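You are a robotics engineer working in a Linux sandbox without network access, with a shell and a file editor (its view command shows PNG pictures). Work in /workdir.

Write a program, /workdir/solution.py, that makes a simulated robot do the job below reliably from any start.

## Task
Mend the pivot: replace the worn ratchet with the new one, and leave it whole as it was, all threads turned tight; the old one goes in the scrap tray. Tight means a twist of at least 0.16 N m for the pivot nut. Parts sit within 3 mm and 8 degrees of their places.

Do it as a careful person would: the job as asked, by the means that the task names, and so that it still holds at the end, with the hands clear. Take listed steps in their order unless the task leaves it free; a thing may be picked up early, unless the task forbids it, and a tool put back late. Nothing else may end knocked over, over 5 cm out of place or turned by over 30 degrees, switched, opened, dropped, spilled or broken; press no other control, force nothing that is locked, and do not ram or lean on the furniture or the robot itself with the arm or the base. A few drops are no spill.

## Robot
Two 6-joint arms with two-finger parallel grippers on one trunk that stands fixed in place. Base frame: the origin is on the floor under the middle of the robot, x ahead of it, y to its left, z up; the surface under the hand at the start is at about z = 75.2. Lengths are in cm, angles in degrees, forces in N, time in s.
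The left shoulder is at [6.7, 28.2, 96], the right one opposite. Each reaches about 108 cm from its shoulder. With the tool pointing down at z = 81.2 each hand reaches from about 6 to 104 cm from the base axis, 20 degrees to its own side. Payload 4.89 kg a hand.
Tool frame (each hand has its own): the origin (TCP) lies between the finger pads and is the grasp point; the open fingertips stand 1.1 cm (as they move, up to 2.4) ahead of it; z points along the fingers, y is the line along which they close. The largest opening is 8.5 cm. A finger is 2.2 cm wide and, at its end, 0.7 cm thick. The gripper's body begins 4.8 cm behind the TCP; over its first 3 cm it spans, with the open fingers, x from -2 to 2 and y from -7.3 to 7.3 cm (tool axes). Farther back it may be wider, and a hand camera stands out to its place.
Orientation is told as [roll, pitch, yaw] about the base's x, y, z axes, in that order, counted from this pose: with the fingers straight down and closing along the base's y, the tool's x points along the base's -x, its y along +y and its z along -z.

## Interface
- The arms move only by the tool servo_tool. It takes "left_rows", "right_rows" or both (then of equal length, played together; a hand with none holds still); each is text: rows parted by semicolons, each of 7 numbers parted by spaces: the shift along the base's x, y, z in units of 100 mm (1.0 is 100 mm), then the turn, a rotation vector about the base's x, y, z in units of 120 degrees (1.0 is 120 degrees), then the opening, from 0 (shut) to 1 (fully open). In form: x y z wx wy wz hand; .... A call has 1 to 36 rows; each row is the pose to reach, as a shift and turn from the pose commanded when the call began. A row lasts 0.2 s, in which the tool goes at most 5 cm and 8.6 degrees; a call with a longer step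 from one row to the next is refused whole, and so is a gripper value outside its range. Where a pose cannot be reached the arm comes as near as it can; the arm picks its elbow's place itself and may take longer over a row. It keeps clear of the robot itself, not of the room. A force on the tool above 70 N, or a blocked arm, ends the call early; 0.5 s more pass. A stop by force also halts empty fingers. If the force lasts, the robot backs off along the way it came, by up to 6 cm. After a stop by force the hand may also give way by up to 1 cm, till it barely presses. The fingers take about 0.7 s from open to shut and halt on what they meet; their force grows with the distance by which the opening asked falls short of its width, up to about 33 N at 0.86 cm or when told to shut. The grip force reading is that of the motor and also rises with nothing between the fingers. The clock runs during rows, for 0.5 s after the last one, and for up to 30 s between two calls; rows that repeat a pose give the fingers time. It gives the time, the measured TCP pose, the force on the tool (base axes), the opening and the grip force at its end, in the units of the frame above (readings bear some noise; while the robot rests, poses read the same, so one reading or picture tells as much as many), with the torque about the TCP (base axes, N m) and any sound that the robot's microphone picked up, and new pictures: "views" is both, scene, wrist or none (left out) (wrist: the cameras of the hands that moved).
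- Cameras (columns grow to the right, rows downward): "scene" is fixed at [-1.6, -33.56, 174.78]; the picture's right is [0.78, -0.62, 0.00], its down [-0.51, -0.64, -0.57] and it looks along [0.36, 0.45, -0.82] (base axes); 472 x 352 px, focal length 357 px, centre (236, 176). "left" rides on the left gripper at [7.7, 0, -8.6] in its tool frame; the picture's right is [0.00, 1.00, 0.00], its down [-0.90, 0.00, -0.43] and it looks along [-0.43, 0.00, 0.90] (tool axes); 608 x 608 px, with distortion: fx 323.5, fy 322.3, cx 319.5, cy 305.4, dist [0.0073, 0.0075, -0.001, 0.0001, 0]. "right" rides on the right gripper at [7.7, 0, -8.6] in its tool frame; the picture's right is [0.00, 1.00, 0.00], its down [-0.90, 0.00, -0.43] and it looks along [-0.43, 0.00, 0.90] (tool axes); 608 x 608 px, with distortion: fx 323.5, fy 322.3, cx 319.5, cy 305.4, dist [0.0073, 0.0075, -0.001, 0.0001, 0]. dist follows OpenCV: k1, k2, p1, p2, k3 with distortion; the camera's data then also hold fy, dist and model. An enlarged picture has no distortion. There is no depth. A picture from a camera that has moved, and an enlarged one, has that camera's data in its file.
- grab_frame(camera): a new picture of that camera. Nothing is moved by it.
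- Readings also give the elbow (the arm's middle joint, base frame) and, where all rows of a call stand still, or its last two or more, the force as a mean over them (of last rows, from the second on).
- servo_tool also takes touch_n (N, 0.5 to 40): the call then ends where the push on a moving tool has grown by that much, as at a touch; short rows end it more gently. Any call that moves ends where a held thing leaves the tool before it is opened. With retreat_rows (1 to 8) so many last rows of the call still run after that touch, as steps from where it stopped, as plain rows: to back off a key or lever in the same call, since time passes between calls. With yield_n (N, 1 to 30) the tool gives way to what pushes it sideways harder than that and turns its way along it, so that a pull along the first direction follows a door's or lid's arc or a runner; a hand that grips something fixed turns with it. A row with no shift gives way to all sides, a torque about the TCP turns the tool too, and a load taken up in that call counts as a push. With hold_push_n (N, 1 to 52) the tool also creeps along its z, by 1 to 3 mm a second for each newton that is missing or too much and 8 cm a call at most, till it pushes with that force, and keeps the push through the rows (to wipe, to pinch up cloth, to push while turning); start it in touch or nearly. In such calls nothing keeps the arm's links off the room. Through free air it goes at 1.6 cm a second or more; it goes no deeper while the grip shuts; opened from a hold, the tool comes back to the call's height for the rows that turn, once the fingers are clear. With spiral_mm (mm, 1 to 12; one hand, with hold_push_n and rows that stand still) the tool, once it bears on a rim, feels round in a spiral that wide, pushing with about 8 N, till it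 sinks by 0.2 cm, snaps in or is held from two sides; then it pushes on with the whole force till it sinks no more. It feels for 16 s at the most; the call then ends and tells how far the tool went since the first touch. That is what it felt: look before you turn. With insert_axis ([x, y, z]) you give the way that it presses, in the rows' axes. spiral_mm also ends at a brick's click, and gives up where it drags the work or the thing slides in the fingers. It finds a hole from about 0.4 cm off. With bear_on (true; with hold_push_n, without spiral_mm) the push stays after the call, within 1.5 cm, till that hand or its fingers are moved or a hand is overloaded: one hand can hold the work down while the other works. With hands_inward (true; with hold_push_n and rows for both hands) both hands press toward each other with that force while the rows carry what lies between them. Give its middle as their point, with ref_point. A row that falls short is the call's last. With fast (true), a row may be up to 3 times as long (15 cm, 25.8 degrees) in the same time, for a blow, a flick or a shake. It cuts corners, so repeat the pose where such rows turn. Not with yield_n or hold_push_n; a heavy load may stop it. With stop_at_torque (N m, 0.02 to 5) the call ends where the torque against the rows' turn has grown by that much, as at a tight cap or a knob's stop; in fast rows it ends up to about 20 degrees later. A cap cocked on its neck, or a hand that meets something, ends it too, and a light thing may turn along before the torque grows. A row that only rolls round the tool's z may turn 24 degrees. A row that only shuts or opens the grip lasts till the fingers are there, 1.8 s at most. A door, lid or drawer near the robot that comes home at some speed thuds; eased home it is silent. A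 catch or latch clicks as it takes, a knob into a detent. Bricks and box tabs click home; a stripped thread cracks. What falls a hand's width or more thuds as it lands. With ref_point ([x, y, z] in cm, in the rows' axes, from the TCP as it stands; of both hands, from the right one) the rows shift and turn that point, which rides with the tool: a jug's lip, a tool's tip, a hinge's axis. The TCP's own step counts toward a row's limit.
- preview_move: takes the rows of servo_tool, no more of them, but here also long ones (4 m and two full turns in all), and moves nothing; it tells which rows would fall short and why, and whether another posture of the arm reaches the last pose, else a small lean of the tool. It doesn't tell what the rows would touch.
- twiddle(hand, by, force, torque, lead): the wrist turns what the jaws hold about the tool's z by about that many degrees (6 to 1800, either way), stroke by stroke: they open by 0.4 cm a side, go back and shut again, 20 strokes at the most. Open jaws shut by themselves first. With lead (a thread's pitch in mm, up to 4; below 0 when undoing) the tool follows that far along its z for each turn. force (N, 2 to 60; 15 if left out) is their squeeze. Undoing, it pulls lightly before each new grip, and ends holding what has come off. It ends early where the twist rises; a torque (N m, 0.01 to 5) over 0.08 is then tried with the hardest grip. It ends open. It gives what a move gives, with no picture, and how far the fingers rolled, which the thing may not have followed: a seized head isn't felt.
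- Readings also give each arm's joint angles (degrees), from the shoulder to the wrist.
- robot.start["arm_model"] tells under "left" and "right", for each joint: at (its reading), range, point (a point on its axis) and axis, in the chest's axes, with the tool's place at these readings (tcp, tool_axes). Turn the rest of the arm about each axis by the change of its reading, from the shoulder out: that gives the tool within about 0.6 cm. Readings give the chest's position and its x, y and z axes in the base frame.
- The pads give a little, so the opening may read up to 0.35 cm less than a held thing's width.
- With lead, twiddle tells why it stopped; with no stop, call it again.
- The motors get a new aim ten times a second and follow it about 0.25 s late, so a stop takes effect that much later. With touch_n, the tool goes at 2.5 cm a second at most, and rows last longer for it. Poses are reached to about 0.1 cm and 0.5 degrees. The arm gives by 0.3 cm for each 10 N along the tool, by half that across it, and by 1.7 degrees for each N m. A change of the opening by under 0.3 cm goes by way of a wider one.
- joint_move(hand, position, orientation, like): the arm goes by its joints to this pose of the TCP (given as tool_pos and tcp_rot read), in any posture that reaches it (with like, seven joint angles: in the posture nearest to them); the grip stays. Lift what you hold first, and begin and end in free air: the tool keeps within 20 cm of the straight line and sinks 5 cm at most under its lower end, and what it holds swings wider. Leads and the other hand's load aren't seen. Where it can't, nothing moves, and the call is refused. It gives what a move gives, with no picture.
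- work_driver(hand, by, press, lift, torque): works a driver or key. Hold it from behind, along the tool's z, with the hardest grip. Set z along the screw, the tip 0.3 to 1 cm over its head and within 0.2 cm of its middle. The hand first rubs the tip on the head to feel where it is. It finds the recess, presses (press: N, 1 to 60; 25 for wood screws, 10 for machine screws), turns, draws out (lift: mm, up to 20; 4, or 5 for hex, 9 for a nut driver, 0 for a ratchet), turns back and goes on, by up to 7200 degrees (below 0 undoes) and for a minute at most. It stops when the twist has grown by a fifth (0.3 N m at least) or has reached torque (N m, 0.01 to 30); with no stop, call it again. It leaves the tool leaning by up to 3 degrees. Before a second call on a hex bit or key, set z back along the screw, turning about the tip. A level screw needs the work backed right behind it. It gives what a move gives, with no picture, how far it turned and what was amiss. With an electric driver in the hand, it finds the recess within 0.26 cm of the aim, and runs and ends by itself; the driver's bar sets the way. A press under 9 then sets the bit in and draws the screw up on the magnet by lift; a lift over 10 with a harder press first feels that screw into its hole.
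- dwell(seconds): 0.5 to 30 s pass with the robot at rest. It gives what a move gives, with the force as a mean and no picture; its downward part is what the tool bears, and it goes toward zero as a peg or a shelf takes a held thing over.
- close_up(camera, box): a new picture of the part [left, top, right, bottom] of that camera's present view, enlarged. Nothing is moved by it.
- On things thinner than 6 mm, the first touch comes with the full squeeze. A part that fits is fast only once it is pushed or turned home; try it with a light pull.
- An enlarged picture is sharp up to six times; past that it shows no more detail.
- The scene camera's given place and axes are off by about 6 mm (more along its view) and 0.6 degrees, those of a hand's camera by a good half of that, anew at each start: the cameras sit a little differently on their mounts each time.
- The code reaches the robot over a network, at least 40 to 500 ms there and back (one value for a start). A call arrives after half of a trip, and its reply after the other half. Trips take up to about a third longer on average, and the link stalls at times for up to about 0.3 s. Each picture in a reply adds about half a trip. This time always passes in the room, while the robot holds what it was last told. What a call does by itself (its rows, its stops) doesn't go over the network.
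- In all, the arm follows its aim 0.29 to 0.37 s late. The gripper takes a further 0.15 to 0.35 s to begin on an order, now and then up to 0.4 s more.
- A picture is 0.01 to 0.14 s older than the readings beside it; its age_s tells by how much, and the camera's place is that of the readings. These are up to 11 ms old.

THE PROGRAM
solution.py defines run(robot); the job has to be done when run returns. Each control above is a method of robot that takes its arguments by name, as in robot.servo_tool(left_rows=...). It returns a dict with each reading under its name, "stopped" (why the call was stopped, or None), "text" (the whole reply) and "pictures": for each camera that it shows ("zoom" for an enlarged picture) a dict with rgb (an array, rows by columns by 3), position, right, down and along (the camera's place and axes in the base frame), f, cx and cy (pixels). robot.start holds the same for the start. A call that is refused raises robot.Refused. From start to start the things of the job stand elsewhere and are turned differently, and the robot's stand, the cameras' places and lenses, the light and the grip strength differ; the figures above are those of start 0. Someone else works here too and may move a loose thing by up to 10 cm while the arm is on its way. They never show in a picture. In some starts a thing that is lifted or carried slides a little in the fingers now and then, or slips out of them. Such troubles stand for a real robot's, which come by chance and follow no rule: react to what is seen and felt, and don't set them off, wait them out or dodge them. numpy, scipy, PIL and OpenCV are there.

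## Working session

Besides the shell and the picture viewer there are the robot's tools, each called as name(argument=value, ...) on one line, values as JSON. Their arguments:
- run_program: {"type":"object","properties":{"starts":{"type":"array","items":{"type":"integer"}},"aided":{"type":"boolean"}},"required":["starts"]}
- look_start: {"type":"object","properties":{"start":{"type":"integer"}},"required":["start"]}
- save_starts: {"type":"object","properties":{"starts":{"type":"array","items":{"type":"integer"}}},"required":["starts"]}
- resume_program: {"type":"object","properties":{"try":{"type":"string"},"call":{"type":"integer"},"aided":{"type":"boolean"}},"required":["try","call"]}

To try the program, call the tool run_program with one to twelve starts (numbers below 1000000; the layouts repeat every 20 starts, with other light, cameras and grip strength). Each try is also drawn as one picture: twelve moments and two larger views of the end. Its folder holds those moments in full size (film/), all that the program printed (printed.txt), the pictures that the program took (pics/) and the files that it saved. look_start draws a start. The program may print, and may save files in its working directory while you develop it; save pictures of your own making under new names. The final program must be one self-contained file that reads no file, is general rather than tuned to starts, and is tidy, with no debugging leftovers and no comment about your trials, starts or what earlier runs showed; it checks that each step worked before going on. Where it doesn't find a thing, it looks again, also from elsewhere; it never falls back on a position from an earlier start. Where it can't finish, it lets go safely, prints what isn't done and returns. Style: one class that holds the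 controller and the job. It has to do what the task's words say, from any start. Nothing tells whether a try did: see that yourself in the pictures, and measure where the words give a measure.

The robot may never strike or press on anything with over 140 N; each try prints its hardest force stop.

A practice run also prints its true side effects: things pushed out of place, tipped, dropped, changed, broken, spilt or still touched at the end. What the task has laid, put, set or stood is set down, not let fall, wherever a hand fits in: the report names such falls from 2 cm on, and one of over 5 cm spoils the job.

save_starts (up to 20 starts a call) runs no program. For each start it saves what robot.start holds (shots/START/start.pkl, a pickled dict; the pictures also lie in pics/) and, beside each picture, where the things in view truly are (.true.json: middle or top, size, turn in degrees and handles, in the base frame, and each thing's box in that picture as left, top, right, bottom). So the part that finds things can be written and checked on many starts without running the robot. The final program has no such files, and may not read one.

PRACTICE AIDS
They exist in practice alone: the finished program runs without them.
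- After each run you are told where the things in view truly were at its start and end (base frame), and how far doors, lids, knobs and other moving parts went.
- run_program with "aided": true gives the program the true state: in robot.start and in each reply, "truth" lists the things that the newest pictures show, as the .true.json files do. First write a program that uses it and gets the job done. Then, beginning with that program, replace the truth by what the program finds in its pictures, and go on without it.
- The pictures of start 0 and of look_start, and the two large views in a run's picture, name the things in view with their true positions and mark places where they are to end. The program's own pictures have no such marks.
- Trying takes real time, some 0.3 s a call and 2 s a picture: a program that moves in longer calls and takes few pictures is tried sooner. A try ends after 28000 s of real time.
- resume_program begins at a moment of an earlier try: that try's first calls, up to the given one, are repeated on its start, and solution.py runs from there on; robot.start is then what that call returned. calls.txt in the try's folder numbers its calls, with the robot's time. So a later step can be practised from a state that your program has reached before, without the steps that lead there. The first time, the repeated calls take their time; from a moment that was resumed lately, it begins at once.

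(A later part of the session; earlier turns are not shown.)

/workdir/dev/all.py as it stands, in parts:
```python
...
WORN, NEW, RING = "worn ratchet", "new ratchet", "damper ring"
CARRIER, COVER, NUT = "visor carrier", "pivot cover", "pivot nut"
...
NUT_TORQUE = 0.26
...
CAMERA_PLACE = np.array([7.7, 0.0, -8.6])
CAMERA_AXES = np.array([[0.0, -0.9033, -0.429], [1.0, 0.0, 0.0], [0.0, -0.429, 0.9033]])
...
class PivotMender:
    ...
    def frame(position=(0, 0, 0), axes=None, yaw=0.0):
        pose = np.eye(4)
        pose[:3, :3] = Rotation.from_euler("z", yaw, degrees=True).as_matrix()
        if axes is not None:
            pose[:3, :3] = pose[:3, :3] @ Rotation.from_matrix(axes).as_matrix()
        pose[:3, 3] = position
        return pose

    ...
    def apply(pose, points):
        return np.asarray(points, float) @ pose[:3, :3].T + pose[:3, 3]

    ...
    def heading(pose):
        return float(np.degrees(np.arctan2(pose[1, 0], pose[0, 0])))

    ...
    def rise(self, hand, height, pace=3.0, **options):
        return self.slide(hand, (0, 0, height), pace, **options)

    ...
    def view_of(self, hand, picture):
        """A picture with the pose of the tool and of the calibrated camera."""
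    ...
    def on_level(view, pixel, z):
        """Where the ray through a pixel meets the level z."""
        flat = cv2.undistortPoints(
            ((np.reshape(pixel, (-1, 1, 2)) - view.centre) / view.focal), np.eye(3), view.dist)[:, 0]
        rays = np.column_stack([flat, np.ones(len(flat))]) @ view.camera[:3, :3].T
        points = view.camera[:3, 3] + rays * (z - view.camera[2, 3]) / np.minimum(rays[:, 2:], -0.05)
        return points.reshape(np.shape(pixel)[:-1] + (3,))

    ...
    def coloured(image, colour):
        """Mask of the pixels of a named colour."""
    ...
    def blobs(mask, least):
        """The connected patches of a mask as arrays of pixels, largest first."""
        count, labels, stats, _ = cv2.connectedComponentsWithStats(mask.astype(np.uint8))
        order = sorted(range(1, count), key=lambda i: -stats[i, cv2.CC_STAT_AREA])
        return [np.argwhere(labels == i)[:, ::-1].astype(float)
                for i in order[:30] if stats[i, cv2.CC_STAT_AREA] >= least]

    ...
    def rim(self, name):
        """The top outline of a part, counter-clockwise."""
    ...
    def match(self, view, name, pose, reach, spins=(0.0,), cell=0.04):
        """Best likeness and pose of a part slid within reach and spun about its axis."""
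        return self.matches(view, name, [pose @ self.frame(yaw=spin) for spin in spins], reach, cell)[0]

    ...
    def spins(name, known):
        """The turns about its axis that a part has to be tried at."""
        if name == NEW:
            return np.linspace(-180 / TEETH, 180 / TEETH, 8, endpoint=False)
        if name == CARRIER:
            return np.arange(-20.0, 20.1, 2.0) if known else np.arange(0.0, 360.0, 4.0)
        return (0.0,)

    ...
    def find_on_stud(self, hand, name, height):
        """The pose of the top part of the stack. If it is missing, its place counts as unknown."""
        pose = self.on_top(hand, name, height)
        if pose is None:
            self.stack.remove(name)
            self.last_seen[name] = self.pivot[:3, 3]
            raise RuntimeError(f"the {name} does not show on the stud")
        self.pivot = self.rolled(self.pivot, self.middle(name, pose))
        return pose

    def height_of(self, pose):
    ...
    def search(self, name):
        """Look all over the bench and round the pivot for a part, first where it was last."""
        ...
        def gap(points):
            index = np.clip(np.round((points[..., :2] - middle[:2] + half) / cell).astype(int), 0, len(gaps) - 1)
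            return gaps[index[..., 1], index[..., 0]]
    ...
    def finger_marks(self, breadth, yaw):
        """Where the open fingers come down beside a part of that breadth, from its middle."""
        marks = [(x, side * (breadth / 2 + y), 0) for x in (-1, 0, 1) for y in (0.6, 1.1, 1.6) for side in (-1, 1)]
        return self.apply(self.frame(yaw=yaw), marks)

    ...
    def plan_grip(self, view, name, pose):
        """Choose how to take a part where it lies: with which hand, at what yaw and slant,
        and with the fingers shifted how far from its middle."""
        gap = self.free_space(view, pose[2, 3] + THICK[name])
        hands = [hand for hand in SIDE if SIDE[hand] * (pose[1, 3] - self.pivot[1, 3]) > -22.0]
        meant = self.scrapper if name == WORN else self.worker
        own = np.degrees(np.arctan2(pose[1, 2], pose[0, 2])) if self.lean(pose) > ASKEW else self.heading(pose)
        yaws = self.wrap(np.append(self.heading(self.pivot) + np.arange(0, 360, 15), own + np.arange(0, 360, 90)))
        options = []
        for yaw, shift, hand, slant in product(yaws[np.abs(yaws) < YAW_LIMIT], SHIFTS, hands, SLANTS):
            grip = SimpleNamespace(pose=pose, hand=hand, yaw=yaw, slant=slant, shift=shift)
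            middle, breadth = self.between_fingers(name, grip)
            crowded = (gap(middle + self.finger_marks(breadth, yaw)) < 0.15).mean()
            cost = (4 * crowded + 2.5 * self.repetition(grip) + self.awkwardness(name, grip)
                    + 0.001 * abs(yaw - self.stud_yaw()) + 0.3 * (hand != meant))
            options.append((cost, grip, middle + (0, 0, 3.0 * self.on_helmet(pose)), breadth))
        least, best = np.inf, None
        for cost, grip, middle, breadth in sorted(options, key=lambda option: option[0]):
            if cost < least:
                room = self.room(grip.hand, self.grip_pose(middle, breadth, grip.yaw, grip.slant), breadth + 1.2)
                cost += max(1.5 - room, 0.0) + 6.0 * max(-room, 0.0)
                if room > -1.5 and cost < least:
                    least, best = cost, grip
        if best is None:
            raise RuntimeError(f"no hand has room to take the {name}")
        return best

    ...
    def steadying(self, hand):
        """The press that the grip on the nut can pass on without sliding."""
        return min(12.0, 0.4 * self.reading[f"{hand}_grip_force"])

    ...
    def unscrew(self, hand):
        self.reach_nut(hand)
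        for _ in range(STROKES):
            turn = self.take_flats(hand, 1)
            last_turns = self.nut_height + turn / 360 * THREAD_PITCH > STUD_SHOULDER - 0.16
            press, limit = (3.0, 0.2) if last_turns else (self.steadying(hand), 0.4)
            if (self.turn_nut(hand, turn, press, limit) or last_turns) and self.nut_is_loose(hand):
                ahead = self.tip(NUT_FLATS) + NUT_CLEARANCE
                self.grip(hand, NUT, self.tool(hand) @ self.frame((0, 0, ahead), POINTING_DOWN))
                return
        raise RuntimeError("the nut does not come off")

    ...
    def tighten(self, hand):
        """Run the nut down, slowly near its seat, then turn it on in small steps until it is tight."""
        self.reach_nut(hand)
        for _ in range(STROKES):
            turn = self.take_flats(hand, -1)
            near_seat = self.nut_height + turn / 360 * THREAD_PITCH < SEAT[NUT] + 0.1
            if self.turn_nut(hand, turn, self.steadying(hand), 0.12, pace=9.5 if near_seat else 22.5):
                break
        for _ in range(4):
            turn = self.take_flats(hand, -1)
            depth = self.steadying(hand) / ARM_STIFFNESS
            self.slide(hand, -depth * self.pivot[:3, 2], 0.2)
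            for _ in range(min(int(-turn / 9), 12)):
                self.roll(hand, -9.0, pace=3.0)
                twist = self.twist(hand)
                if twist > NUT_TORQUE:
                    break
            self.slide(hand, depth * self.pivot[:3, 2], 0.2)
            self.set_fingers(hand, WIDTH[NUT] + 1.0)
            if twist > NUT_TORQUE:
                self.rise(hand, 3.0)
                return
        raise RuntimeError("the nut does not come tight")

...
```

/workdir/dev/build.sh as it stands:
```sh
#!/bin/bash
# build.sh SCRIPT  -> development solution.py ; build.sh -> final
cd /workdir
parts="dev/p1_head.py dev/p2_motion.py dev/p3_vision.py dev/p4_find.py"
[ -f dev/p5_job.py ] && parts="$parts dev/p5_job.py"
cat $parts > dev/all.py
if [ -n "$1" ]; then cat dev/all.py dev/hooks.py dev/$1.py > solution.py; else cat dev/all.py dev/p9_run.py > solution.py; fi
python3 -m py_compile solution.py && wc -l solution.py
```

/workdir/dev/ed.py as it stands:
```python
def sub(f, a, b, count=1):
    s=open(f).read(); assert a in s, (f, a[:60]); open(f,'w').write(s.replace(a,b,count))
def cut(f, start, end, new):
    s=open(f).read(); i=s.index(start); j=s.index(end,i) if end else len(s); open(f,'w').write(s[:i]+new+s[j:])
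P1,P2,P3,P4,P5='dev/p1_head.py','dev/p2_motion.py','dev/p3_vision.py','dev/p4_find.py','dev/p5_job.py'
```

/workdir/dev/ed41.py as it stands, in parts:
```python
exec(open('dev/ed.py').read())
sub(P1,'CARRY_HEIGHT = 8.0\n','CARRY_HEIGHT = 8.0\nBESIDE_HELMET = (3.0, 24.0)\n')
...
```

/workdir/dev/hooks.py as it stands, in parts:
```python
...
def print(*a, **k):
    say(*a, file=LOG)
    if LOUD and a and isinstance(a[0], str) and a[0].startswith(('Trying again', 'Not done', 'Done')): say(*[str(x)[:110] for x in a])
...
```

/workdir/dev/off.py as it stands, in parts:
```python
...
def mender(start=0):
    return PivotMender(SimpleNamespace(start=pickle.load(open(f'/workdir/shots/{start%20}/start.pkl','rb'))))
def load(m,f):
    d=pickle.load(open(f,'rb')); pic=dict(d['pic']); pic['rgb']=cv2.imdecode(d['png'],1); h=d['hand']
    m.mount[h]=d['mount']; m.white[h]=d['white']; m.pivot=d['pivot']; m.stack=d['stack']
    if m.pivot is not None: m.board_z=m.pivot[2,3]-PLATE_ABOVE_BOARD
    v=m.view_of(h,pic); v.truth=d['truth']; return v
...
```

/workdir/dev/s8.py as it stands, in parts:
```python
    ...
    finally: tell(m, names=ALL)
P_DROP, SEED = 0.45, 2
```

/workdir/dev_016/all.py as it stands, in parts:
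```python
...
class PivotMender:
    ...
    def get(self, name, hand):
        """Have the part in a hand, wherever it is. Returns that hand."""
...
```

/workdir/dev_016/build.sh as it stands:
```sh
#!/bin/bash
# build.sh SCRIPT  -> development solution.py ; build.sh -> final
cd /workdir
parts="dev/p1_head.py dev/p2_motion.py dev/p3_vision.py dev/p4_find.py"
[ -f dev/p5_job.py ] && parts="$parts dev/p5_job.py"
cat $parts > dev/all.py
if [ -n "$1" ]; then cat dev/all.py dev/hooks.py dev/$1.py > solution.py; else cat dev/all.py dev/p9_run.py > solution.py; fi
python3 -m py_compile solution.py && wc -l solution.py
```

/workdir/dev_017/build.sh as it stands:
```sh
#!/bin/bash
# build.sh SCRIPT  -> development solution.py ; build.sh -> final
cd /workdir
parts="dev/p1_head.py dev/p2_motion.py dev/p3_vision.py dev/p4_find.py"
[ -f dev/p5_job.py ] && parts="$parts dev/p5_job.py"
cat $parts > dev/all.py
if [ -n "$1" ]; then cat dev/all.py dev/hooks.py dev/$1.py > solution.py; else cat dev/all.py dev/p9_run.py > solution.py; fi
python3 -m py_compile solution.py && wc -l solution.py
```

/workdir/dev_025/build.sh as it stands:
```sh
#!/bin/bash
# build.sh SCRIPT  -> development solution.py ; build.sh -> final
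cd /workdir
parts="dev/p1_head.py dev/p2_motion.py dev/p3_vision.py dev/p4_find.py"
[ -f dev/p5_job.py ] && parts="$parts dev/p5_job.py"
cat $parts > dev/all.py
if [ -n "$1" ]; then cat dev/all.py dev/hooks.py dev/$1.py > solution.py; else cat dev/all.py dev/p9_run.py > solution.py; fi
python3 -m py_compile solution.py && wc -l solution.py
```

View /workdir/v/a.png

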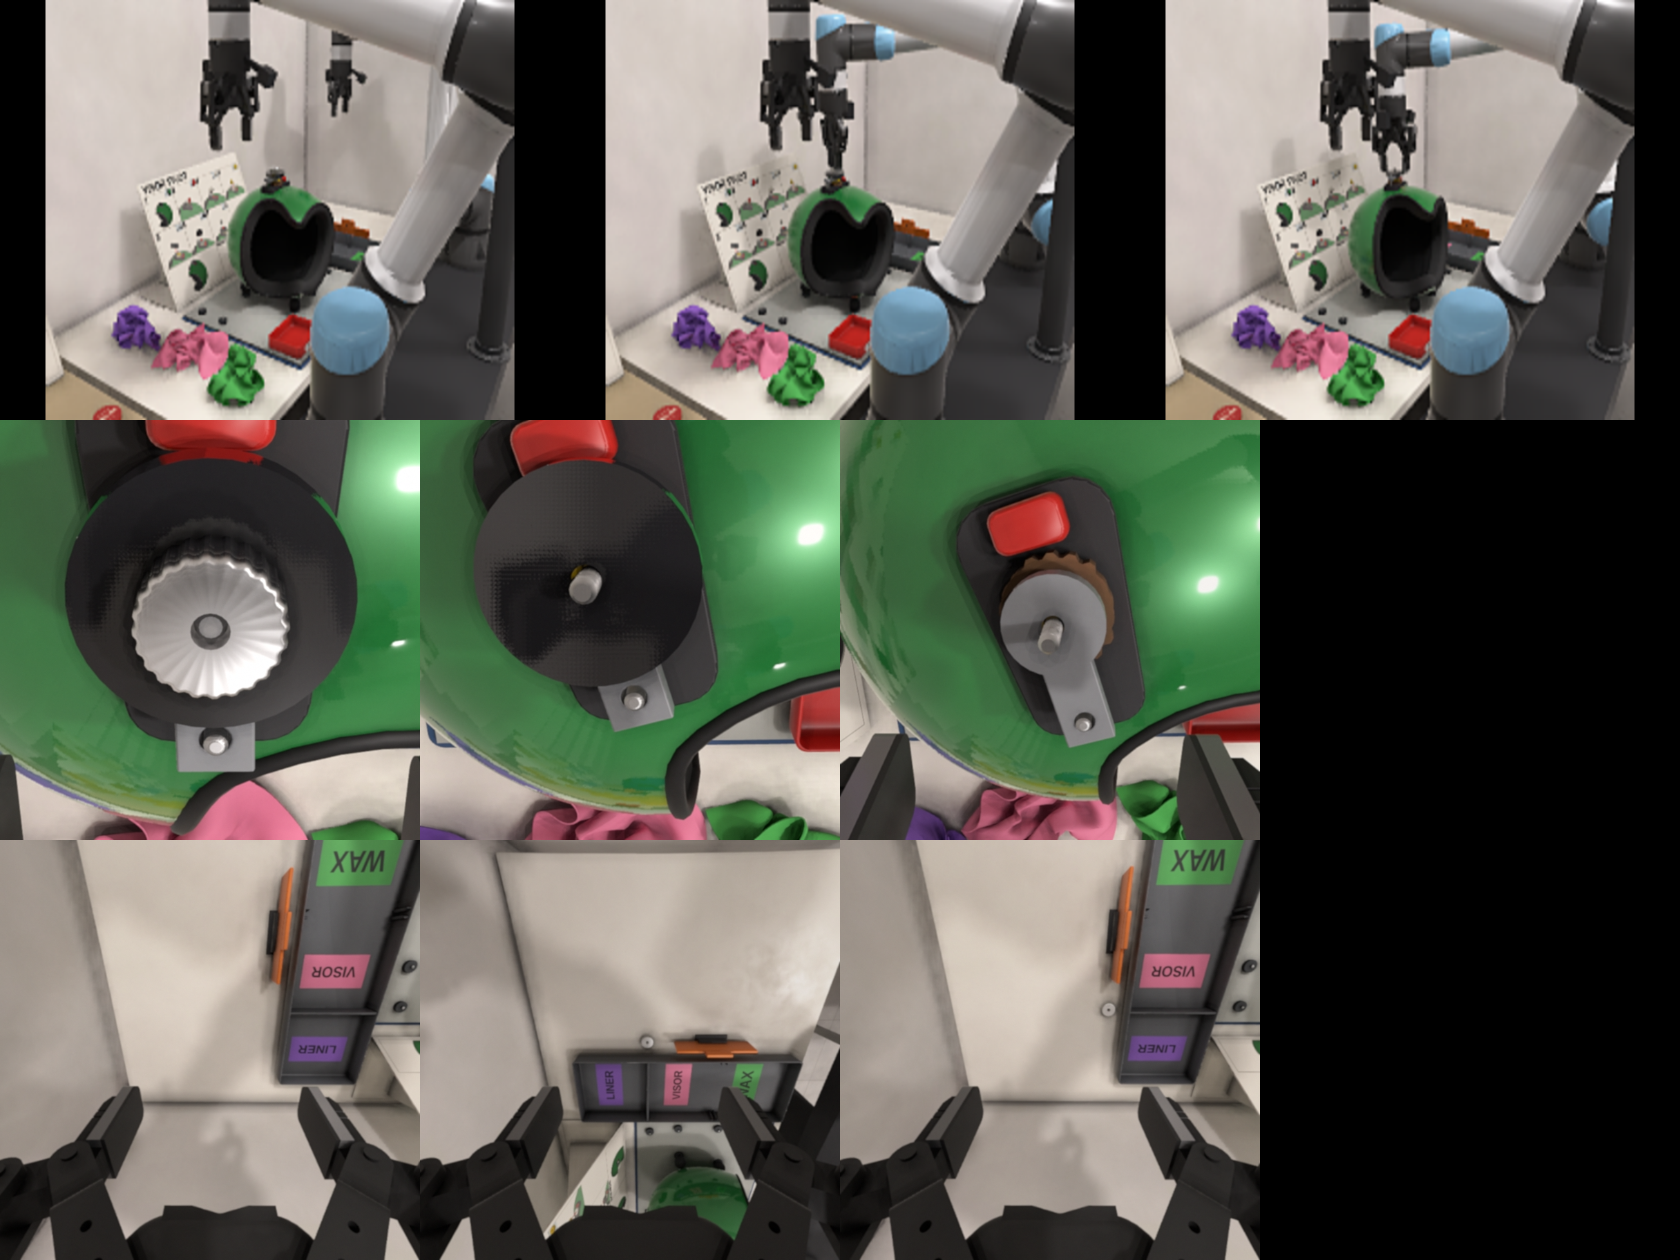

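```bash
cd /workdir; cat > solution.py <<'E'
def run(robot):
    s = robot.start
    print({k: v for k, v in s.items() if k.startswith('right') or k in ('clock', 'stopped')})
    t = robot.grab_frame(camera='scene').get('truth')
    if isinstance(t, dict): t = t.get('things', t)
    print([(x['name'], x['centre'], x['yaw'], x['tilt']) for x in t if x['name'] in ('green helmet', 'pivot nut', 'pivot cover')])
E
```

```text
(no output)
```

resume_program(try="035_start52", call=99, aided=true)

```text
start 52: the program ran to its end; ended at 211 s after 1 calls; force stops 0; side effects: pivot nut is still touched; picture: runs/036_start52/film.png
truly, at the start (base frame, cm): new ratchet middle [31.0, -19.0, 76.9], turned -90.0 degrees; visor carrier middle [47.9, 0.7, 104.7], turned -90.0 degrees; pivot cover middle [47.9, -0.6, 105.4], turned -90.0 degrees; pawl middle [47.9, -3.6, 103.6], turned -90.0 degrees; pivot nut middle [47.9, -0.5, 106.3], turned -90.0 degrees; worn ratchet middle [47.9, -0.6, 103.4], turned -90.0 degrees; scrap tray top [32.1, 14.8, 76.2], turned -90.0 degrees; green helmet middle [48.2, -0.8, 91.9], turned -90.0 degrees
truly, at the end (base frame, cm): new ratchet middle [31.0, -19.0, 76.9], turned -90.0 degrees; visor carrier middle [47.9, 0.8, 104.6], turned -85.0 degrees; pivot cover middle [48.0, -0.5, 105.3], turned -85.0 degrees; pawl middle [48.2, -3.5, 103.5], turned -85.0 degrees; pivot nut middle [48.1, -0.4, 106.8], turned -101.0 degrees; worn ratchet middle [47.9, -0.5, 103.4], turned -85.0 degrees; scrap tray top [32.1, 14.8, 76.2], turned -90.0 degrees; green helmet middle [48.0, -0.8, 91.8], turned -85.0 degrees; cradle board middle [45.0, -1.0, 77.6], turned -90.0 degrees; pivot leaflet middle [74.5, -1.0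, 89.0], turned -90.0 degrees; scrap tray middle [32.1, 14.8, 77.2], turned -90.0 degrees; green cloth middle [35.8, 33.4, 76.9]
{'stopped': None, 'clock': 210.7, 'right_tool_pos': [47.9, -0.47, 109.01], 'right_tcp_rot': [0.6, -1.7, -167.9], 'right_ft_force': [0.0, 2.1, 0.8], 'right_wrist_torque': [-0.02, 0.0, 0.03], 'right_opening': 2.42, 'right_grip_force': 34.5, 'right_joint angles': [31.6, 12.5, 0.0, 83.3, 94.0, 90.0, -160.5], 'right_elbow': [13.46, -36.59, 137.47], "right joints allow a turn about the tool's z of": [330.0, -10.0]}
[('pivot cover', [48.0, -0.5, 105.3], -85.0, 2), ('pivot nut', [48.1, -0.4, 106.8], -101.0, 2), ('green helmet', [48.0, -0.8, 91.8], -85.0, 2)]
```

resume_program(try="035_start52", call=104, aided=true)

```text
start 52: the program ran to its end; ended at 224 s after 1 calls; force stops 0; side effects: pivot nut is still touched; picture: runs/037_start52/film.png
truly, at the start (base frame, cm): new ratchet middle [31.0, -19.0, 76.9], turned -90.0 degrees; visor carrier middle [47.9, 0.7, 104.7], turned -90.0 degrees; pivot cover middle [47.9, -0.6, 105.4], turned -90.0 degrees; pawl middle [47.9, -3.6, 103.6], turned -90.0 degrees; pivot nut middle [47.9, -0.5, 106.3], turned -90.0 degrees; worn ratchet middle [47.9, -0.6, 103.4], turned -90.0 degrees; scrap tray top [32.1, 14.8, 76.2], turned -90.0 degrees; green helmet middle [48.2, -0.8, 91.9], turned -90.0 degrees
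truly, at the end (base frame, cm): visor carrier middle [47.9, 0.8, 104.7], turned -73.0 degrees; pivot cover middle [48.3, -0.4, 105.3], turned -73.0 degrees; pawl middle [49.0, -3.3, 103.3], turned -73.0 degrees; pivot nut middle [48.4, -0.5, 106.9], turned -145.0 degrees; worn ratchet middle [48.2, -0.4, 103.3], turned -73.0 degrees; scrap tray top [32.1, 14.8, 76.2], turned -90.0 degrees; green helmet middle [47.8, 0.1, 91.8], turned -73.0 degrees; cradle board middle [45.0, -1.0, 77.6], turned -90.0 degrees; pivot leaflet middle [74.5, -1.0, 89.0], turned -90.0 degrees; scrap tray middle [32.1, 14.8, 77.2], turned -90.0 degrees; green cloth middle [35.8, 33.4, 76.9]
{'stopped': None, 'clock': 223.8, 'right_tool_pos': [48.02, -0.59, 109.13], 'right_tcp_rot': [1.0, -1.7, -168.0], 'right_ft_force': [2.2, -2.2, 0.2], 'right_wrist_torque': [-0.05, -0.04, -0.01], 'right_opening': 2.42, 'right_grip_force': 34.5, 'right_joint angles': [31.6, 12.6, 0.0, 82.9, 93.6, 90.4, -160.3], 'right_elbow': [13.56, -36.49, 137.47], "right joints allow a turn about the tool's z of": [330.0, -10.0]}
[('pivot cover', [48.3, -0.4, 105.3], -73.0, 5), ('pivot nut', [48.4, -0.5, 106.9], -145.0, 2), ('green helmet', [47.8, 0.1, 91.8], -73.0, 5)]
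```

```bash
cd /workdir; cp solution.py dev/peek.py; cp dev/final_035.py solution.py
```

```text
(no output)
```

```bash
cd /workdir; cat > dev/x1.py <<'E'
import numpy as np
from scipy.spatial.transform import Rotation
def run(robot):
    s = dict(robot.start)
    def tell(tag):
        t = robot.grab_frame(camera='scene').get('truth')
        if isinstance(t, dict): t = t.get('things', t)
        print(tag, s['right_tool_pos'], s['right_tcp_rot'], 'F', s['right_ft_force'], 'Tz', s['right_wrist_torque'][2], s['stopped'] and s['stopped'][:20], [(x['name'][-3:], x['centre'], x['yaw'], x['tilt']) for x in t if x['name'] in ('green helmet', 'pivot nut')])
    def send(steps, **k):
        rows = np.column_stack([np.array(steps) / [10, 10, 10, 120, 120, 120], np.zeros(len(steps))])
        s.update(robot.servo_tool(right_rows=';'.join(' '.join(f'{v:.5f}' for v in r) for r in rows), **k))
    axis = Rotation.from_euler('xyz', s['right_tcp_rot'], degrees=True).as_matrix()[:, 2]
    tell('start')
    if PIECES:
        send([np.append(-axis * PRESS / 33, np.zeros(3))]); tell('press')
        for i in range(7):
            send([np.append(axis * t / 3600, axis * t) for t in (22.5, 45)]); tell(i)
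    else:
        turns = np.append(np.linspace(0, 315, int(np.ceil(315 / PACE)) + 1), 315); lifts = turns / 3600; lifts[:-1] -= PRESS / 33
        send(np.hstack([np.outer(lifts, axis), np.outer(turns, axis)]), stop_at_torque=0.2); tell('end')
E
(echo "PIECES, PRESS, PACE = True, 3, 22.5"; cat dev/x1.py) > solution.py
```

```text
(no output)
```

resume_program(try="035_start52", call=103, aided=true)

```text
start 52: the program ran to its end; ended at 234 s after 17 calls; force stops 0; side effects: pivot nut is still touched; picture: runs/038_start52/film.png
truly, at the start (base frame, cm): new ratchet middle [31.0, -19.0, 76.9], turned -90.0 degrees; visor carrier middle [47.9, 0.7, 104.7], turned -90.0 degrees; pivot cover middle [47.9, -0.6, 105.4], turned -90.0 degrees; pawl middle [47.9, -3.6, 103.6], turned -90.0 degrees; pivot nut middle [47.9, -0.5, 106.3], turned -90.0 degrees; worn ratchet middle [47.9, -0.6, 103.4], turned -90.0 degrees; scrap tray top [32.1, 14.8, 76.2], turned -90.0 degrees; green helmet middle [48.2, -0.8, 91.9], turned -90.0 degrees
truly, at the end (base frame, cm): visor carrier middle [47.8, 0.6, 104.6], turned -82.0 degrees; pivot cover middle [47.9, -0.7, 105.3], turned -82.0 degrees; pawl middle [48.3, -3.7, 103.5], turned -82.0 degrees; pivot nut middle [47.9, -0.7, 106.9], turned -146.0 degrees; worn ratchet middle [47.9, -0.7, 103.4], turned -82.0 degrees; scrap tray top [32.1, 14.8, 76.2], turned -90.0 degrees; green helmet middle [48.0, -0.7, 91.8], turned -82.0 degrees; cradle board middle [45.0, -1.0, 77.6], turned -90.0 degrees; pivot leaflet middle [74.5, -1.0, 89.0], turned -90.0 degrees; scrap tray middle [32.1, 14.8, 77.2], turned -90.0 degrees; green cloth middle [35.8, 33.4, 76.9]
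start [48.06, -0.59, 109.03] [-0.5, -1.7, -123.5] F [2.4, -1.4, 0.1] Tz -0.02 None [('nut', [48.3, -0.3, 106.8], -101.0, 3), ('met', [48.2, -0.6, 91.8], -85.0, 3)]
press [48.03, -0.63, 109.03] [-0.5, -1.6, -123.5] F [1.8, 0.7, 2.6] Tz 0.01 None [('nut', [48.2, -0.3, 106.8], -101.0, 3), ('met', [48.1, -0.7, 91.8], -85.0, 3)]
0 [48.17, -0.7, 109.1] [-1.4, -0.9, -78.3] F [4.2, -2.7, 2.7] Tz -0.02 None [('nut', [48.0, -0.3, 106.9], -55.0, 3), ('met', [48.1, -0.6, 91.8], -83.0, 2)]
1 [48.09, -0.71, 109.16] [-1.8, 0.2, -33.4] F [5.1, -2.7, 2.6] Tz -0.04 None [('nut', [47.7, -0.5, 107.0], -11.0, 3), ('met', [47.9, -0.6, 91.9], -83.0, 1)]
2 [48.14, -0.6, 109.16] [-1.2, 1.5, 11.7] F [4.3, -0.9, 5.0] Tz 0.04 None [('nut', [47.6, -0.8, 106.9], 35.0, 2), ('met', [47.9, -0.8, 91.9], -83.0, 1)]
3 [48.0, -0.62, 109.04] [0.4, 1.8, 56.7] F [3.8, -2.5, 1.0] Tz 0.01 None [('nut', [48.0, -0.7, 106.8], 79.0, 2), ('met', [48.1, -0.7, 91.8], -82.0, 2)]
4 [48.06, -0.61, 109.02] [1.4, 1.0, 102.0] F [3.3, -0.5, 0.9] Tz 0.03 None [('nut', [48.0, -0.6, 106.8], 125.0, 3), ('met', [48.1, -0.7, 91.8], -82.0, 2)]
5 [47.99, -0.7, 109.04] [1.3, -0.4, 146.5] F [3.8, -2.1, 0.3] Tz 0.0 None [('nut', [47.9, -0.7, 106.9], 169.0, 3), ('met', [48.0, -0.7, 91.8], -82.0, 2)]
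6 [48.01, -0.66, 109.04] [0.9, -1.4, -168.5] F [3.1, -2.1, 0.0] Tz 0.0 None [('nut', [47.9, -0.7, 106.9], -146.0, 3), ('met', [48.0, -0.7, 91.8], -82.0, 2)]
```

```bash
cd /workdir; (echo "PIECES, PRESS, PACE = False, 3, 22.5"; cat dev/x1.py) > solution.py
```

```text
(no output)
```

resume_program(try="035_start52", call=103, aided=true)

```text
start 52: the program ran to its end; ended at 225 s after 3 calls; force stops 0; side effects: pivot nut is still touched; picture: runs/039_start52/film.png
truly, at the start (base frame, cm): new ratchet middle [31.0, -19.0, 76.9], turned -90.0 degrees; visor carrier middle [47.9, 0.7, 104.7], turned -90.0 degrees; pivot cover middle [47.9, -0.6, 105.4], turned -90.0 degrees; pawl middle [47.9, -3.6, 103.6], turned -90.0 degrees; pivot nut middle [47.9, -0.5, 106.3], turned -90.0 degrees; worn ratchet middle [47.9, -0.6, 103.4], turned -90.0 degrees; scrap tray top [32.1, 14.8, 76.2], turned -90.0 degrees; green helmet middle [48.2, -0.8, 91.9], turned -90.0 degrees
truly, at the end (base frame, cm): visor carrier middle [48.0, 0.7, 104.6], turned -74.0 degrees; pivot cover middle [48.4, -0.5, 105.3], turned -74.0 degrees; pawl middle [49.0, -3.4, 103.3], turned -74.0 degrees; pivot nut middle [48.4, -0.6, 106.9], turned -145.0 degrees; worn ratchet middle [48.2, -0.4, 103.3], turned -74.0 degrees; scrap tray top [32.1, 14.8, 76.2], turned -90.0 degrees; green helmet middle [47.8, 0.0, 91.7], turned -74.0 degrees; cradle board middle [45.0, -1.0, 77.6], turned -90.0 degrees; pivot leaflet middle [74.5, -1.0, 89.0], turned -90.0 degrees; scrap tray middle [32.1, 14.8, 77.2], turned -90.0 degrees; green cloth middle [35.8, 33.4, 76.9]
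start [48.06, -0.59, 109.03] [-0.5, -1.7, -123.5] F [2.4, -1.4, 0.1] Tz -0.02 None [('nut', [48.3, -0.3, 106.8], -101.0, 3), ('met', [48.2, -0.6, 91.8], -85.0, 3)]
end [48.04, -0.64, 109.14] [0.8, -1.6, -168.0] F [3.8, -1.3, -0.1] Tz 0.0 None [('nut', [48.4, -0.6, 106.9], -145.0, 2), ('met', [47.8, 0.0, 91.7], -74.0, 5)]
```

```bash
cd /workdir; (echo "PIECES, PRESS, PACE = False, 8, 22.5"; cat dev/x1.py) > solution.py
```

```text
(no output)
```

resume_program(try="035_start52", call=103, aided=true)

```text
start 52: the program ran to its end; ended at 225 s after 3 calls; force stops 0; side effects: pivot nut is still touched; picture: runs/040_start52/film.png
truly, at the start (base frame, cm): new ratchet middle [31.0, -19.0, 76.9], turned -90.0 degrees; visor carrier middle [47.9, 0.7, 104.7], turned -90.0 degrees; pivot cover middle [47.9, -0.6, 105.4], turned -90.0 degrees; pawl middle [47.9, -3.6, 103.6], turned -90.0 degrees; pivot nut middle [47.9, -0.5, 106.3], turned -90.0 degrees; worn ratchet middle [47.9, -0.6, 103.4], turned -90.0 degrees; scrap tray top [32.1, 14.8, 76.2], turned -90.0 degrees; green helmet middle [48.2, -0.8, 91.9], turned -90.0 degrees
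truly, at the end (base frame, cm): visor carrier middle [48.1, 0.8, 104.6], turned -84.0 degrees; pivot cover middle [48.3, -0.5, 105.3], turned -84.0 degrees; pawl middle [48.5, -3.5, 103.5], turned -84.0 degrees; pivot nut middle [48.3, -0.5, 106.9], turned -146.0 degrees; worn ratchet middle [48.2, -0.5, 103.4], turned -84.0 degrees; scrap tray top [32.1, 14.8, 76.2], turned -90.0 degrees; green helmet middle [48.2, -0.7, 91.8], turned -84.0 degrees; cradle board middle [45.0, -1.0, 77.6], turned -90.0 degrees; pivot leaflet middle [74.5, -1.0, 89.0], turned -90.0 degrees; scrap tray middle [32.1, 14.8, 77.2], turned -90.0 degrees; green cloth middle [35.8, 33.4, 76.9]
start [48.06, -0.59, 109.03] [-0.5, -1.7, -123.5] F [2.4, -1.4, 0.1] Tz -0.02 None [('nut', [48.3, -0.3, 106.8], -101.0, 3), ('met', [48.2, -0.6, 91.8], -85.0, 3)]
end [47.95, -0.58, 109.17] [0.7, -1.6, -168.2] F [0.2, 1.5, -0.1] Tz 0.02 None [('nut', [48.3, -0.5, 106.9], -146.0, 2), ('met', [48.2, -0.7, 91.8], -84.0, 2)]
```

```bash
cd /workdir; cp dev/final_035.py solution.py
```

```text
(no output)
```

```bash
cd /workdir; grep -l "last_turns" dev/*.py | xargs ls -la --time-style=full-iso | awk '{print $7,$9}'; grep -l last_turns runs/*/solution.py | head -3; ls -d runs/* | sed 's/runs\///; s/_start.*//' | uniq | tr '\n' ' '; for r in $(ls -d runs/0[012]* ); do f=$r/solution.py; [ -f $f ] && echo $r $(sed -n '/def unscrew/,/does not come off/p' $f | md5sum | cut -c1-6); done | awk '$2!=p{print; p=$2}'
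```

```text
12:25:05.101259289 dev/all.py
03:19:07.108241023 dev/final_026.py
12:25:05.241530964 dev/final_035.py
12:25:05.091397773 dev/p5_job.py
runs/016_start0/solution.py
runs/016_start1/solution.py
runs/016_start2/solution.py
002 003 004 005 006 007 008 009 010 011 012 013 014 015 016 017 018 019 020 021 022 023 024 025 026 027 028 029 030 031 032 033 034 035 036 037 038 039 040 runs/002_start0 d41d8c
runs/009_start0 e409ba
runs/014_start1 712426
runs/016_start0 df3060
```

```bash
cd /workdir; sed -n '/def unscrew/,/does not come off/p' runs/014_start1/solution.py; sed -n '/def turn_nut/,/return stopped/p' runs/014_start1/solution.py; ls -d runs/014* runs/015*; for r in runs/014* runs/015*; do echo $r; grep -h -E "stop_at_torque|Trying|TRUTH" $r/log.txt $r/printed.txt 2>/dev/null | head -22 | sed -E -e "s/T \[[^,]*, [^,]*, ([^]]*)\]/Tz \1/" | cut -c1-200 | tail -8; done | head -90
```

```text
    def unscrew(self, hand):
        self.reach_nut(hand)
        for _ in range(STROKES):
            self.turn_nut(hand, self.take_flats(hand, 1))
            if self.nut_is_loose(hand):
                self.grip(hand, NUT, self.tool(hand) @ self.frame(
                    (0, 0, self.tip(NUT_FLATS) + NUT_CLEARANCE), POINTING_DOWN))
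                return
        raise RuntimeError("the nut does not come off")
    def turn_nut(self, hand, degrees, **options):
        """Turn the nut and follow it along its thread. Returns whether a twist ended the turn."""
        before = self.wound(hand)
        stopped = self.roll(hand, degrees, degrees / 360 * THREAD_PITCH, **options)
        self.nut_height += (self.wound(hand) - before) / 360 * THREAD_PITCH
        return stopped
runs/014_start1
runs/015_start1
runs/015_start3
runs/014_start1
   TRUTH [('green helmet', [48.1, -0.6, 91.8], -80.0, 2), ('pivot nut', [47.9, -0.6, 107.2], 169.0, 0)]
   TRUTH [('green helmet', [48.1, -0.6, 91.8], -79.0, 2), ('pivot nut', [48.0, -0.7, 106.8], 67.0, 2)]
#79 t=283 servo r [47.9, -0.66, 108.9] [-1.2, -2.1, -127.9] F [-3.3, -0.5, 3.7] Tz 0.04 o 2.45 g 38.7 {'hold_push_n': 4.0, 'stop_at_torque': 0.2}  
   TRUTH [('green helmet', [48.0, 0.9, 92.2], -46.0, 4), ('pivot nut', [48.0, -0.5, 107.1], 165.0, 4)]
runs/015_start1
runs/015_start3
```

```bash
cd /workdir; python3 - <<'E'
import re,glob,numpy as np
# side force at the end of each stroke, and heading of the pivot at first sight of the carrier
for f in sorted(glob.glob('runs/033_start*/log.txt')+glob.glob('runs/03[012]_start*/log.txt')):
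    t=open(f).read()
    if 'step 3:' not in t: continue
    seg=t[t.index('step 2:'):t.index('step 3:')]
    out=[]
    for l in seg.splitlines():
        m=re.search(r'F \[([^\]]*)\].*stop_at_torque\': ([0-9.]+)',l)
        if m:
            F=np.array(eval(m.group(1))); out.append(f"{np.hypot(*F[:2]):.1f}"+('L' if m.group(2)=='0.2' else '')+('!' if 'STOP' in l else ''))
    m=re.search(r'see v\[\d+\] visor carrier.*hd ([-0-9.]+) tilt (\[.*?\])',t)
    print(f[5:17],' '.join(out), m and m.groups())
E
```

```text
030_start0/l 2.1 2.6 1.6 2.0 1.6 1.7 1.9L 0.8L ('90.4', '[1.2 1.3]')
030_start1/l 1.3 0.4 1.7 0.5 1.6 2.5 3.3L 3.2L ('90.4', '[1.3 0.8]')
030_start10/ 1.5 1.0 2.1 3.4 3.0 0.7 0.7L 1.1L ('90.0', '[1.2 1.3]')
030_start11/ 3.0 2.2 2.7 1.8 1.8 2.4 3.3L 3.6L ('90.3', '[1.  0.5]')
030_start2/l 1.0 0.5 0.7 0.9 1.3 1.1 2.2L ('91.2', '[1.5 1.6]')
030_start3/l 1.6 3.0 4.4 1.3 1.7 3.3 2.6L 4.0L ('91.9', '[ 1.  -0.4]')
030_start4/l 3.5 0.6 1.0 0.6 0.7 0.4 0.2L 1.1L ('90.1', '[1.  1.3]')
030_start5/l 1.2 0.4 2.7 0.2 0.8 3.2 3.6L 5.3L ('91.6', '[1.2 0.3]')
030_start6/l 3.3 2.1 3.1 0.7 1.6 2.6 1.6L ('91.5', '[1.4 1.4]')
030_start7/l 2.3 2.7 2.7 2.2 3.2 3.5 3.4L 3.9L ('89.7', '[ 3.1 -0.4]')
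030_start8/l 0.8 2.4 4.3 1.8 2.8 4.3 3.1L 4.7L ('91.3', '[ 1.4 -1.3]')
030_start9/l 2.6 0.9 0.6 0.9 0.9 1.5 0.4L 0.1L ('90.2', '[0.9 1.3]')
033_start32/ 0.7 2.4 3.0 2.2 1.6 3.3 1.1L 1.8L ('90.8', '[1.  1.1]')
033_start33/ 3.2 2.7 2.7 2.9 2.5 3.2 4.7L 3.6L ('91.5', '[ 0.8 -0. ]')
033_start34/ 2.8 0.9 0.5 0.2 0.5 0.6 1.0L 0.9L ('90.3', '[1.1 1.6]')
033_start35/ 0.9 1.7 1.8 3.3 3.9 2.9 2.3L 2.3L ('92.2', '[1.2 1.3]')
033_start36/ 3.0 3.5 0.7 0.6 2.5 2.8 3.5L 2.0L ('90.1', '[1.  0.8]')
033_start37/ 1.7 0.4 1.7 3.2 1.6 2.7 2.3L 2.6L ('93.5', '[1.8 1.6]')
033_start38/ 2.6 2.0 0.8 0.6 0.4 3.1 0.9L 1.2L ('90.2', '[0.9 1.3]')
033_start39/ 2.7 2.1 2.2 1.5 2.5 0.4 2.0L 1.7L ('91.6', '[1.6 2.4]')
033_start40/ 2.6 3.8 2.9 2.7 2.0 2.2 3.1L 2.0L ('90.7', '[1.4 1.9]')
033_start41/ 2.5 1.1 2.0 2.1 3.1 2.8 2.3L 4.2L ('90.7', '[ 2.  -0.6]')
033_start42/ 1.0 0.6 3.5 1.5 0.2 2.3 4.0L ('89.7', '[0.9 0.1]')
033_start43/ 2.3 2.6 2.2 2.6 2.9 1.5 1.7L 0.5L ('90.0', '[0.6 1.1]')
```

```bash
cd /workdir/runs/035_start52; python3 - <<'E'
import cv2,numpy as np
fs=['264_zoom','266_zoom','271_right','277_zoom','284_zoom','286_zoom','305_zoom','307_zoom','327_zoom','329_zoom','350_zoom','352_zoom']
ims=[]
for f in fs:
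    im=cv2.resize(cv2.imread(f'pics/{f}.png'),(400,400)); cv2.putText(im,f,(5,25),0,.7,(0,255,255),2); ims.append(im)
cv2.imwrite('/workdir/v/a.png',np.vstack([np.hstack(ims[i:i+4]) for i in (0,4,8)]))
E
```

```text
(no output)
```

View /workdir/v/a.png

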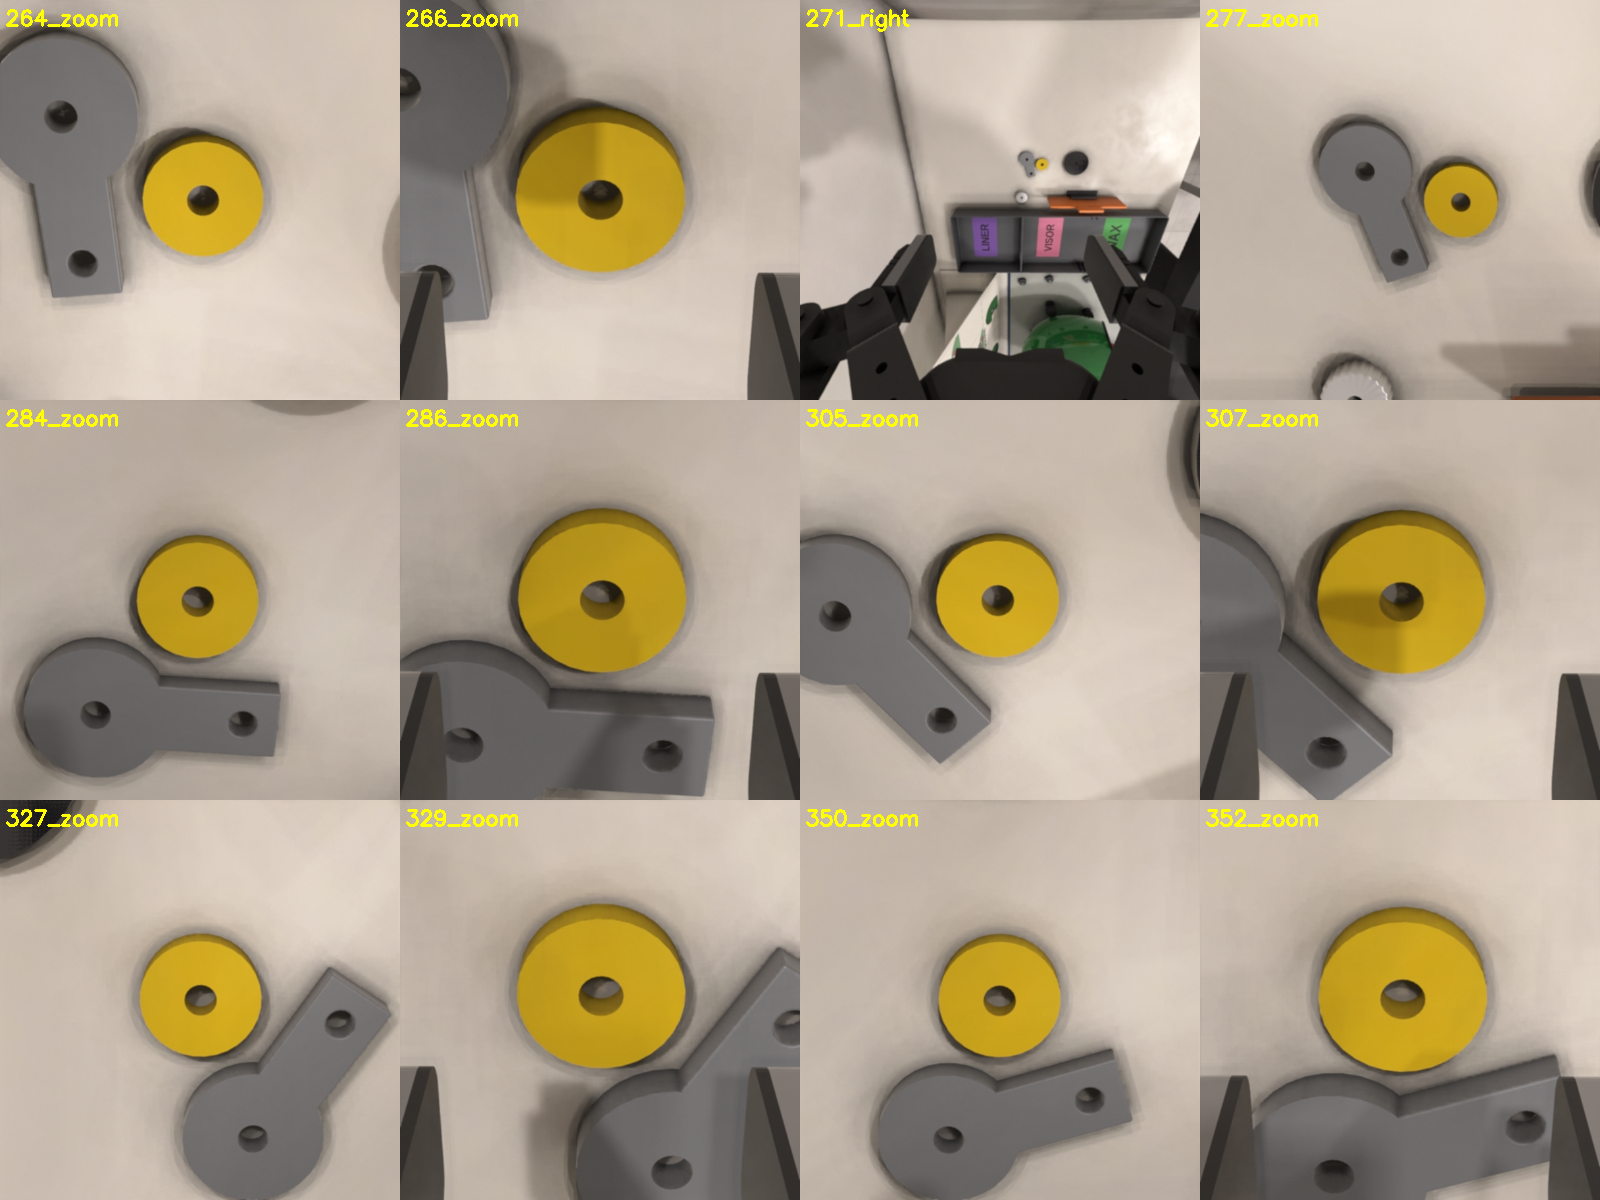

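```bash
cd /workdir; mkdir -p dev_035; cp dev/p*.py dev_035/; cat > dev/ed42.py <<'E'
exec(open('dev/ed.py').read())
sub(P5,"""            press, limit = (3.0, 0.2) if last_turns else (self.steadying(hand), 0.4)
""","""            press, limit = (min(self.steadying(hand), 8.0), 0.2) if last_turns else (self.steadying(hand), 0.4)
""")
sub(P5,"""            if twist > NUT_TORQUE:
                self.rise(hand, 3.0)
""","""            if twist > NUT_TORQUE:
                print(f"The nut holds a twist of {twist:.2f} N m.")
                self.rise(hand, 3.0)
""")
sub(P4,"""            raise RuntimeError(f"the {name} does not show on the stud")
""","""            raise RuntimeError(f"the {name} does not show on the stud")
        if name == CARRIER:
            self.pivot = self.pivot @ self.frame(yaw=self.heading(pose) - self.heading(self.pivot))
""")
sub(P3,"np.arange(-20.0, 20.1, 2.0) if known","np.arange(-28.0, 28.1, 2.0) if known")
sub(P4,"""        options = []
        for yaw, shift, hand, slant in""","""        others = cKDTree(np.vstack([np.zeros((0, 3))] + [self.apply(plan.pose, share * self.rim(other))
                                                         for other, plan in self.lying.items()
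                                                         for share in (1.0, 0.7, 0.4)])[:, :2])
        options = []
        for yaw, shift, hand, slant in""")
sub(P4,"""            crowded = (gap(middle + self.finger_marks(breadth, yaw)) < 0.15).mean()
""","""            marks = middle + self.finger_marks(breadth, yaw)
            crowded = (gap(marks) < 0.15).mean() + max(0.0, 0.6 - others.query(marks[:, :2])[0].min())
""")
E
python3 dev/ed42.py; dev/build.sh; cat dev/off.py; python3 - <<'E'
import numpy as np
from scipy.spatial import cKDTree
print(cKDTree(np.zeros((0,2))).query(np.ones((3,2))))
E
cat runs/035_start52/pics/271_right.json
```

```text
1647 solution.py
import sys, pickle, time, glob, os
exec(open('/workdir/dev/all.py').read())
np.set_printoptions(precision=3,suppress=True,linewidth=170)
def mender(start=0):
    return PivotMender(SimpleNamespace(start=pickle.load(open(f'/workdir/shots/{start%20}/start.pkl','rb'))))
def load(m,f):
    d=pickle.load(open(f,'rb')); pic=dict(d['pic']); pic['rgb']=cv2.imdecode(d['png'],1); h=d['hand']
    m.mount[h]=d['mount']; m.white[h]=d['white']; m.pivot=d['pivot']; m.stack=d['stack']
    if m.pivot is not None: m.board_z=m.pivot[2,3]-PLATE_ABOVE_BOARD
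    v=m.view_of(h,pic); v.truth=d['truth']; return v
def u8(im): return np.clip(im[...,::-1],0,255).astype(np.uint8).copy()
def grid(ims,cols,size=None):
    if size: ims=[cv2.resize(i,(size,size),interpolation=cv2.INTER_AREA) for i in ims]
    ims=ims+[np.zeros_like(ims[0])]*(-len(ims)%cols)
    cv2.imwrite('/workdir/v/a.png',np.vstack([np.hstack(ims[r:r+cols]) for r in range(0,len(ims),cols)]))
def fmt(p): return f"{p[:3,3]} hd {PivotMender.heading(p):.1f} tilt {np.degrees(p[:2,2]).round(1)}"
(array([inf, inf, inf]), array([0, 0, 0]))
{"position": [63.07, -65.39, 120.21], "right": [-1.0, -0.0006, 0.0009], "down": [-0.0001, 0.9022, 0.4314], "along": [-0.0011, 0.4314, -0.9022], "f": 323.5, "cx": 319.5, "cy": 305.4, "fy": 322.3, "dist": [0.0073, 0.0075, -0.001, 0.0001, 0], "model": "radial", "age_s": 0.098}
```

```bash
cd /workdir; cat > dev/ed43.py <<'E'
exec(open('dev/ed.py').read())
sub(P4,"""        others = cKDTree(np.vstack([np.zeros((0, 3))] + [self.apply(plan.pose, share * self.rim(other))
                                                         for other, plan in self.lying.items()
                                                         for share in (1.0, 0.7, 0.4)])[:, :2])
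""","""        faces = [self.apply(plan.pose, share * self.rim(other))[:, :2]
                 for other, plan in self.lying.items() for share in (1.0, 0.7, 0.4)]
        others = cKDTree(np.vstack([np.empty((0, 2)), *faces]))
""")
E
python3 dev/ed43.py; dev/build.sh; cat > dev/t31.py <<'E'
exec(open('/workdir/dev/off.py').read())
import json
m=mender(52); fs=sorted(glob.glob(f'runs/033_start32/state*.pkl')); vars(m).update(pickle.load(open(fs[5],'rb'))); m.mount['right']=m.frame(CAMERA_PLACE,CAMERA_AXES)
for n in (202,271,291,313):
    pic=json.load(open(f'runs/035_start52/pics/{n}_right.json')); pic['rgb']=cv2.imread(f'runs/035_start52/pics/{n}_right.png')[...,::-1]
    v=m.view_of('right',pic); m.lying={}; m.failed_grips=[]
    p=m.on_level(v,m.blobs(m.coloured(v.image[:330],'yellow'),30)[0].mean(axis=0),75.6)
    ring=m.match(v,RING,m.frame((*p[:2],75.0)),1.0)[1]
    l,car=m.match(v,CARRIER,m.frame((*p[:2],75.0)),4.0,np.arange(0,360,5.),0.08)
    for lying in ({}, {CARRIER:SimpleNamespace(pose=car)}):
        m.lying=lying; t=time.process_time(); g=m.plan_grip(v,RING,ring)
        print(n,round(l,2),car[:2,3]-ring[:2,3],round(m.heading(car)),'->',g.hand,round(g.yaw),g.slant,g.shift,round(time.process_time()-t,1))
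E
python3 dev/t31.py
```

```text
1647 solution.py
202 0.84 [ 3.32 -1.16] 110 -> right 89 0.0 0.0 0.2
202 0.84 [ 3.32 -1.16] 110 -> right 0 0.0 -0.7 0.2
271 0.74 [ 3.32 -1.16] 110 -> right 89 0.0 0.0 0.2
271 0.74 [ 3.32 -1.16] 110 -> right 0 0.0 -0.7 0.2
291 0.72 [ 3.32 -1.08] 110 -> right 90 0.0 0.0 0.2
291 0.72 [ 3.32 -1.08] 110 -> right 0 0.0 -0.7 0.2
313 0.74 [ 3.32 -1.16] 110 -> right 89 0.0 0.0 0.2
313 0.74 [ 3.32 -1.16] 110 -> right 0 0.0 -0.7 0.2
```

```bash
cd /workdir; sed -i 's/P_DROP, SEED = 0.45, 2/P_DROP, SEED = 0.4, 3/' dev/s8.py; dev/build.sh s8
```

```text
1780 solution.py
```

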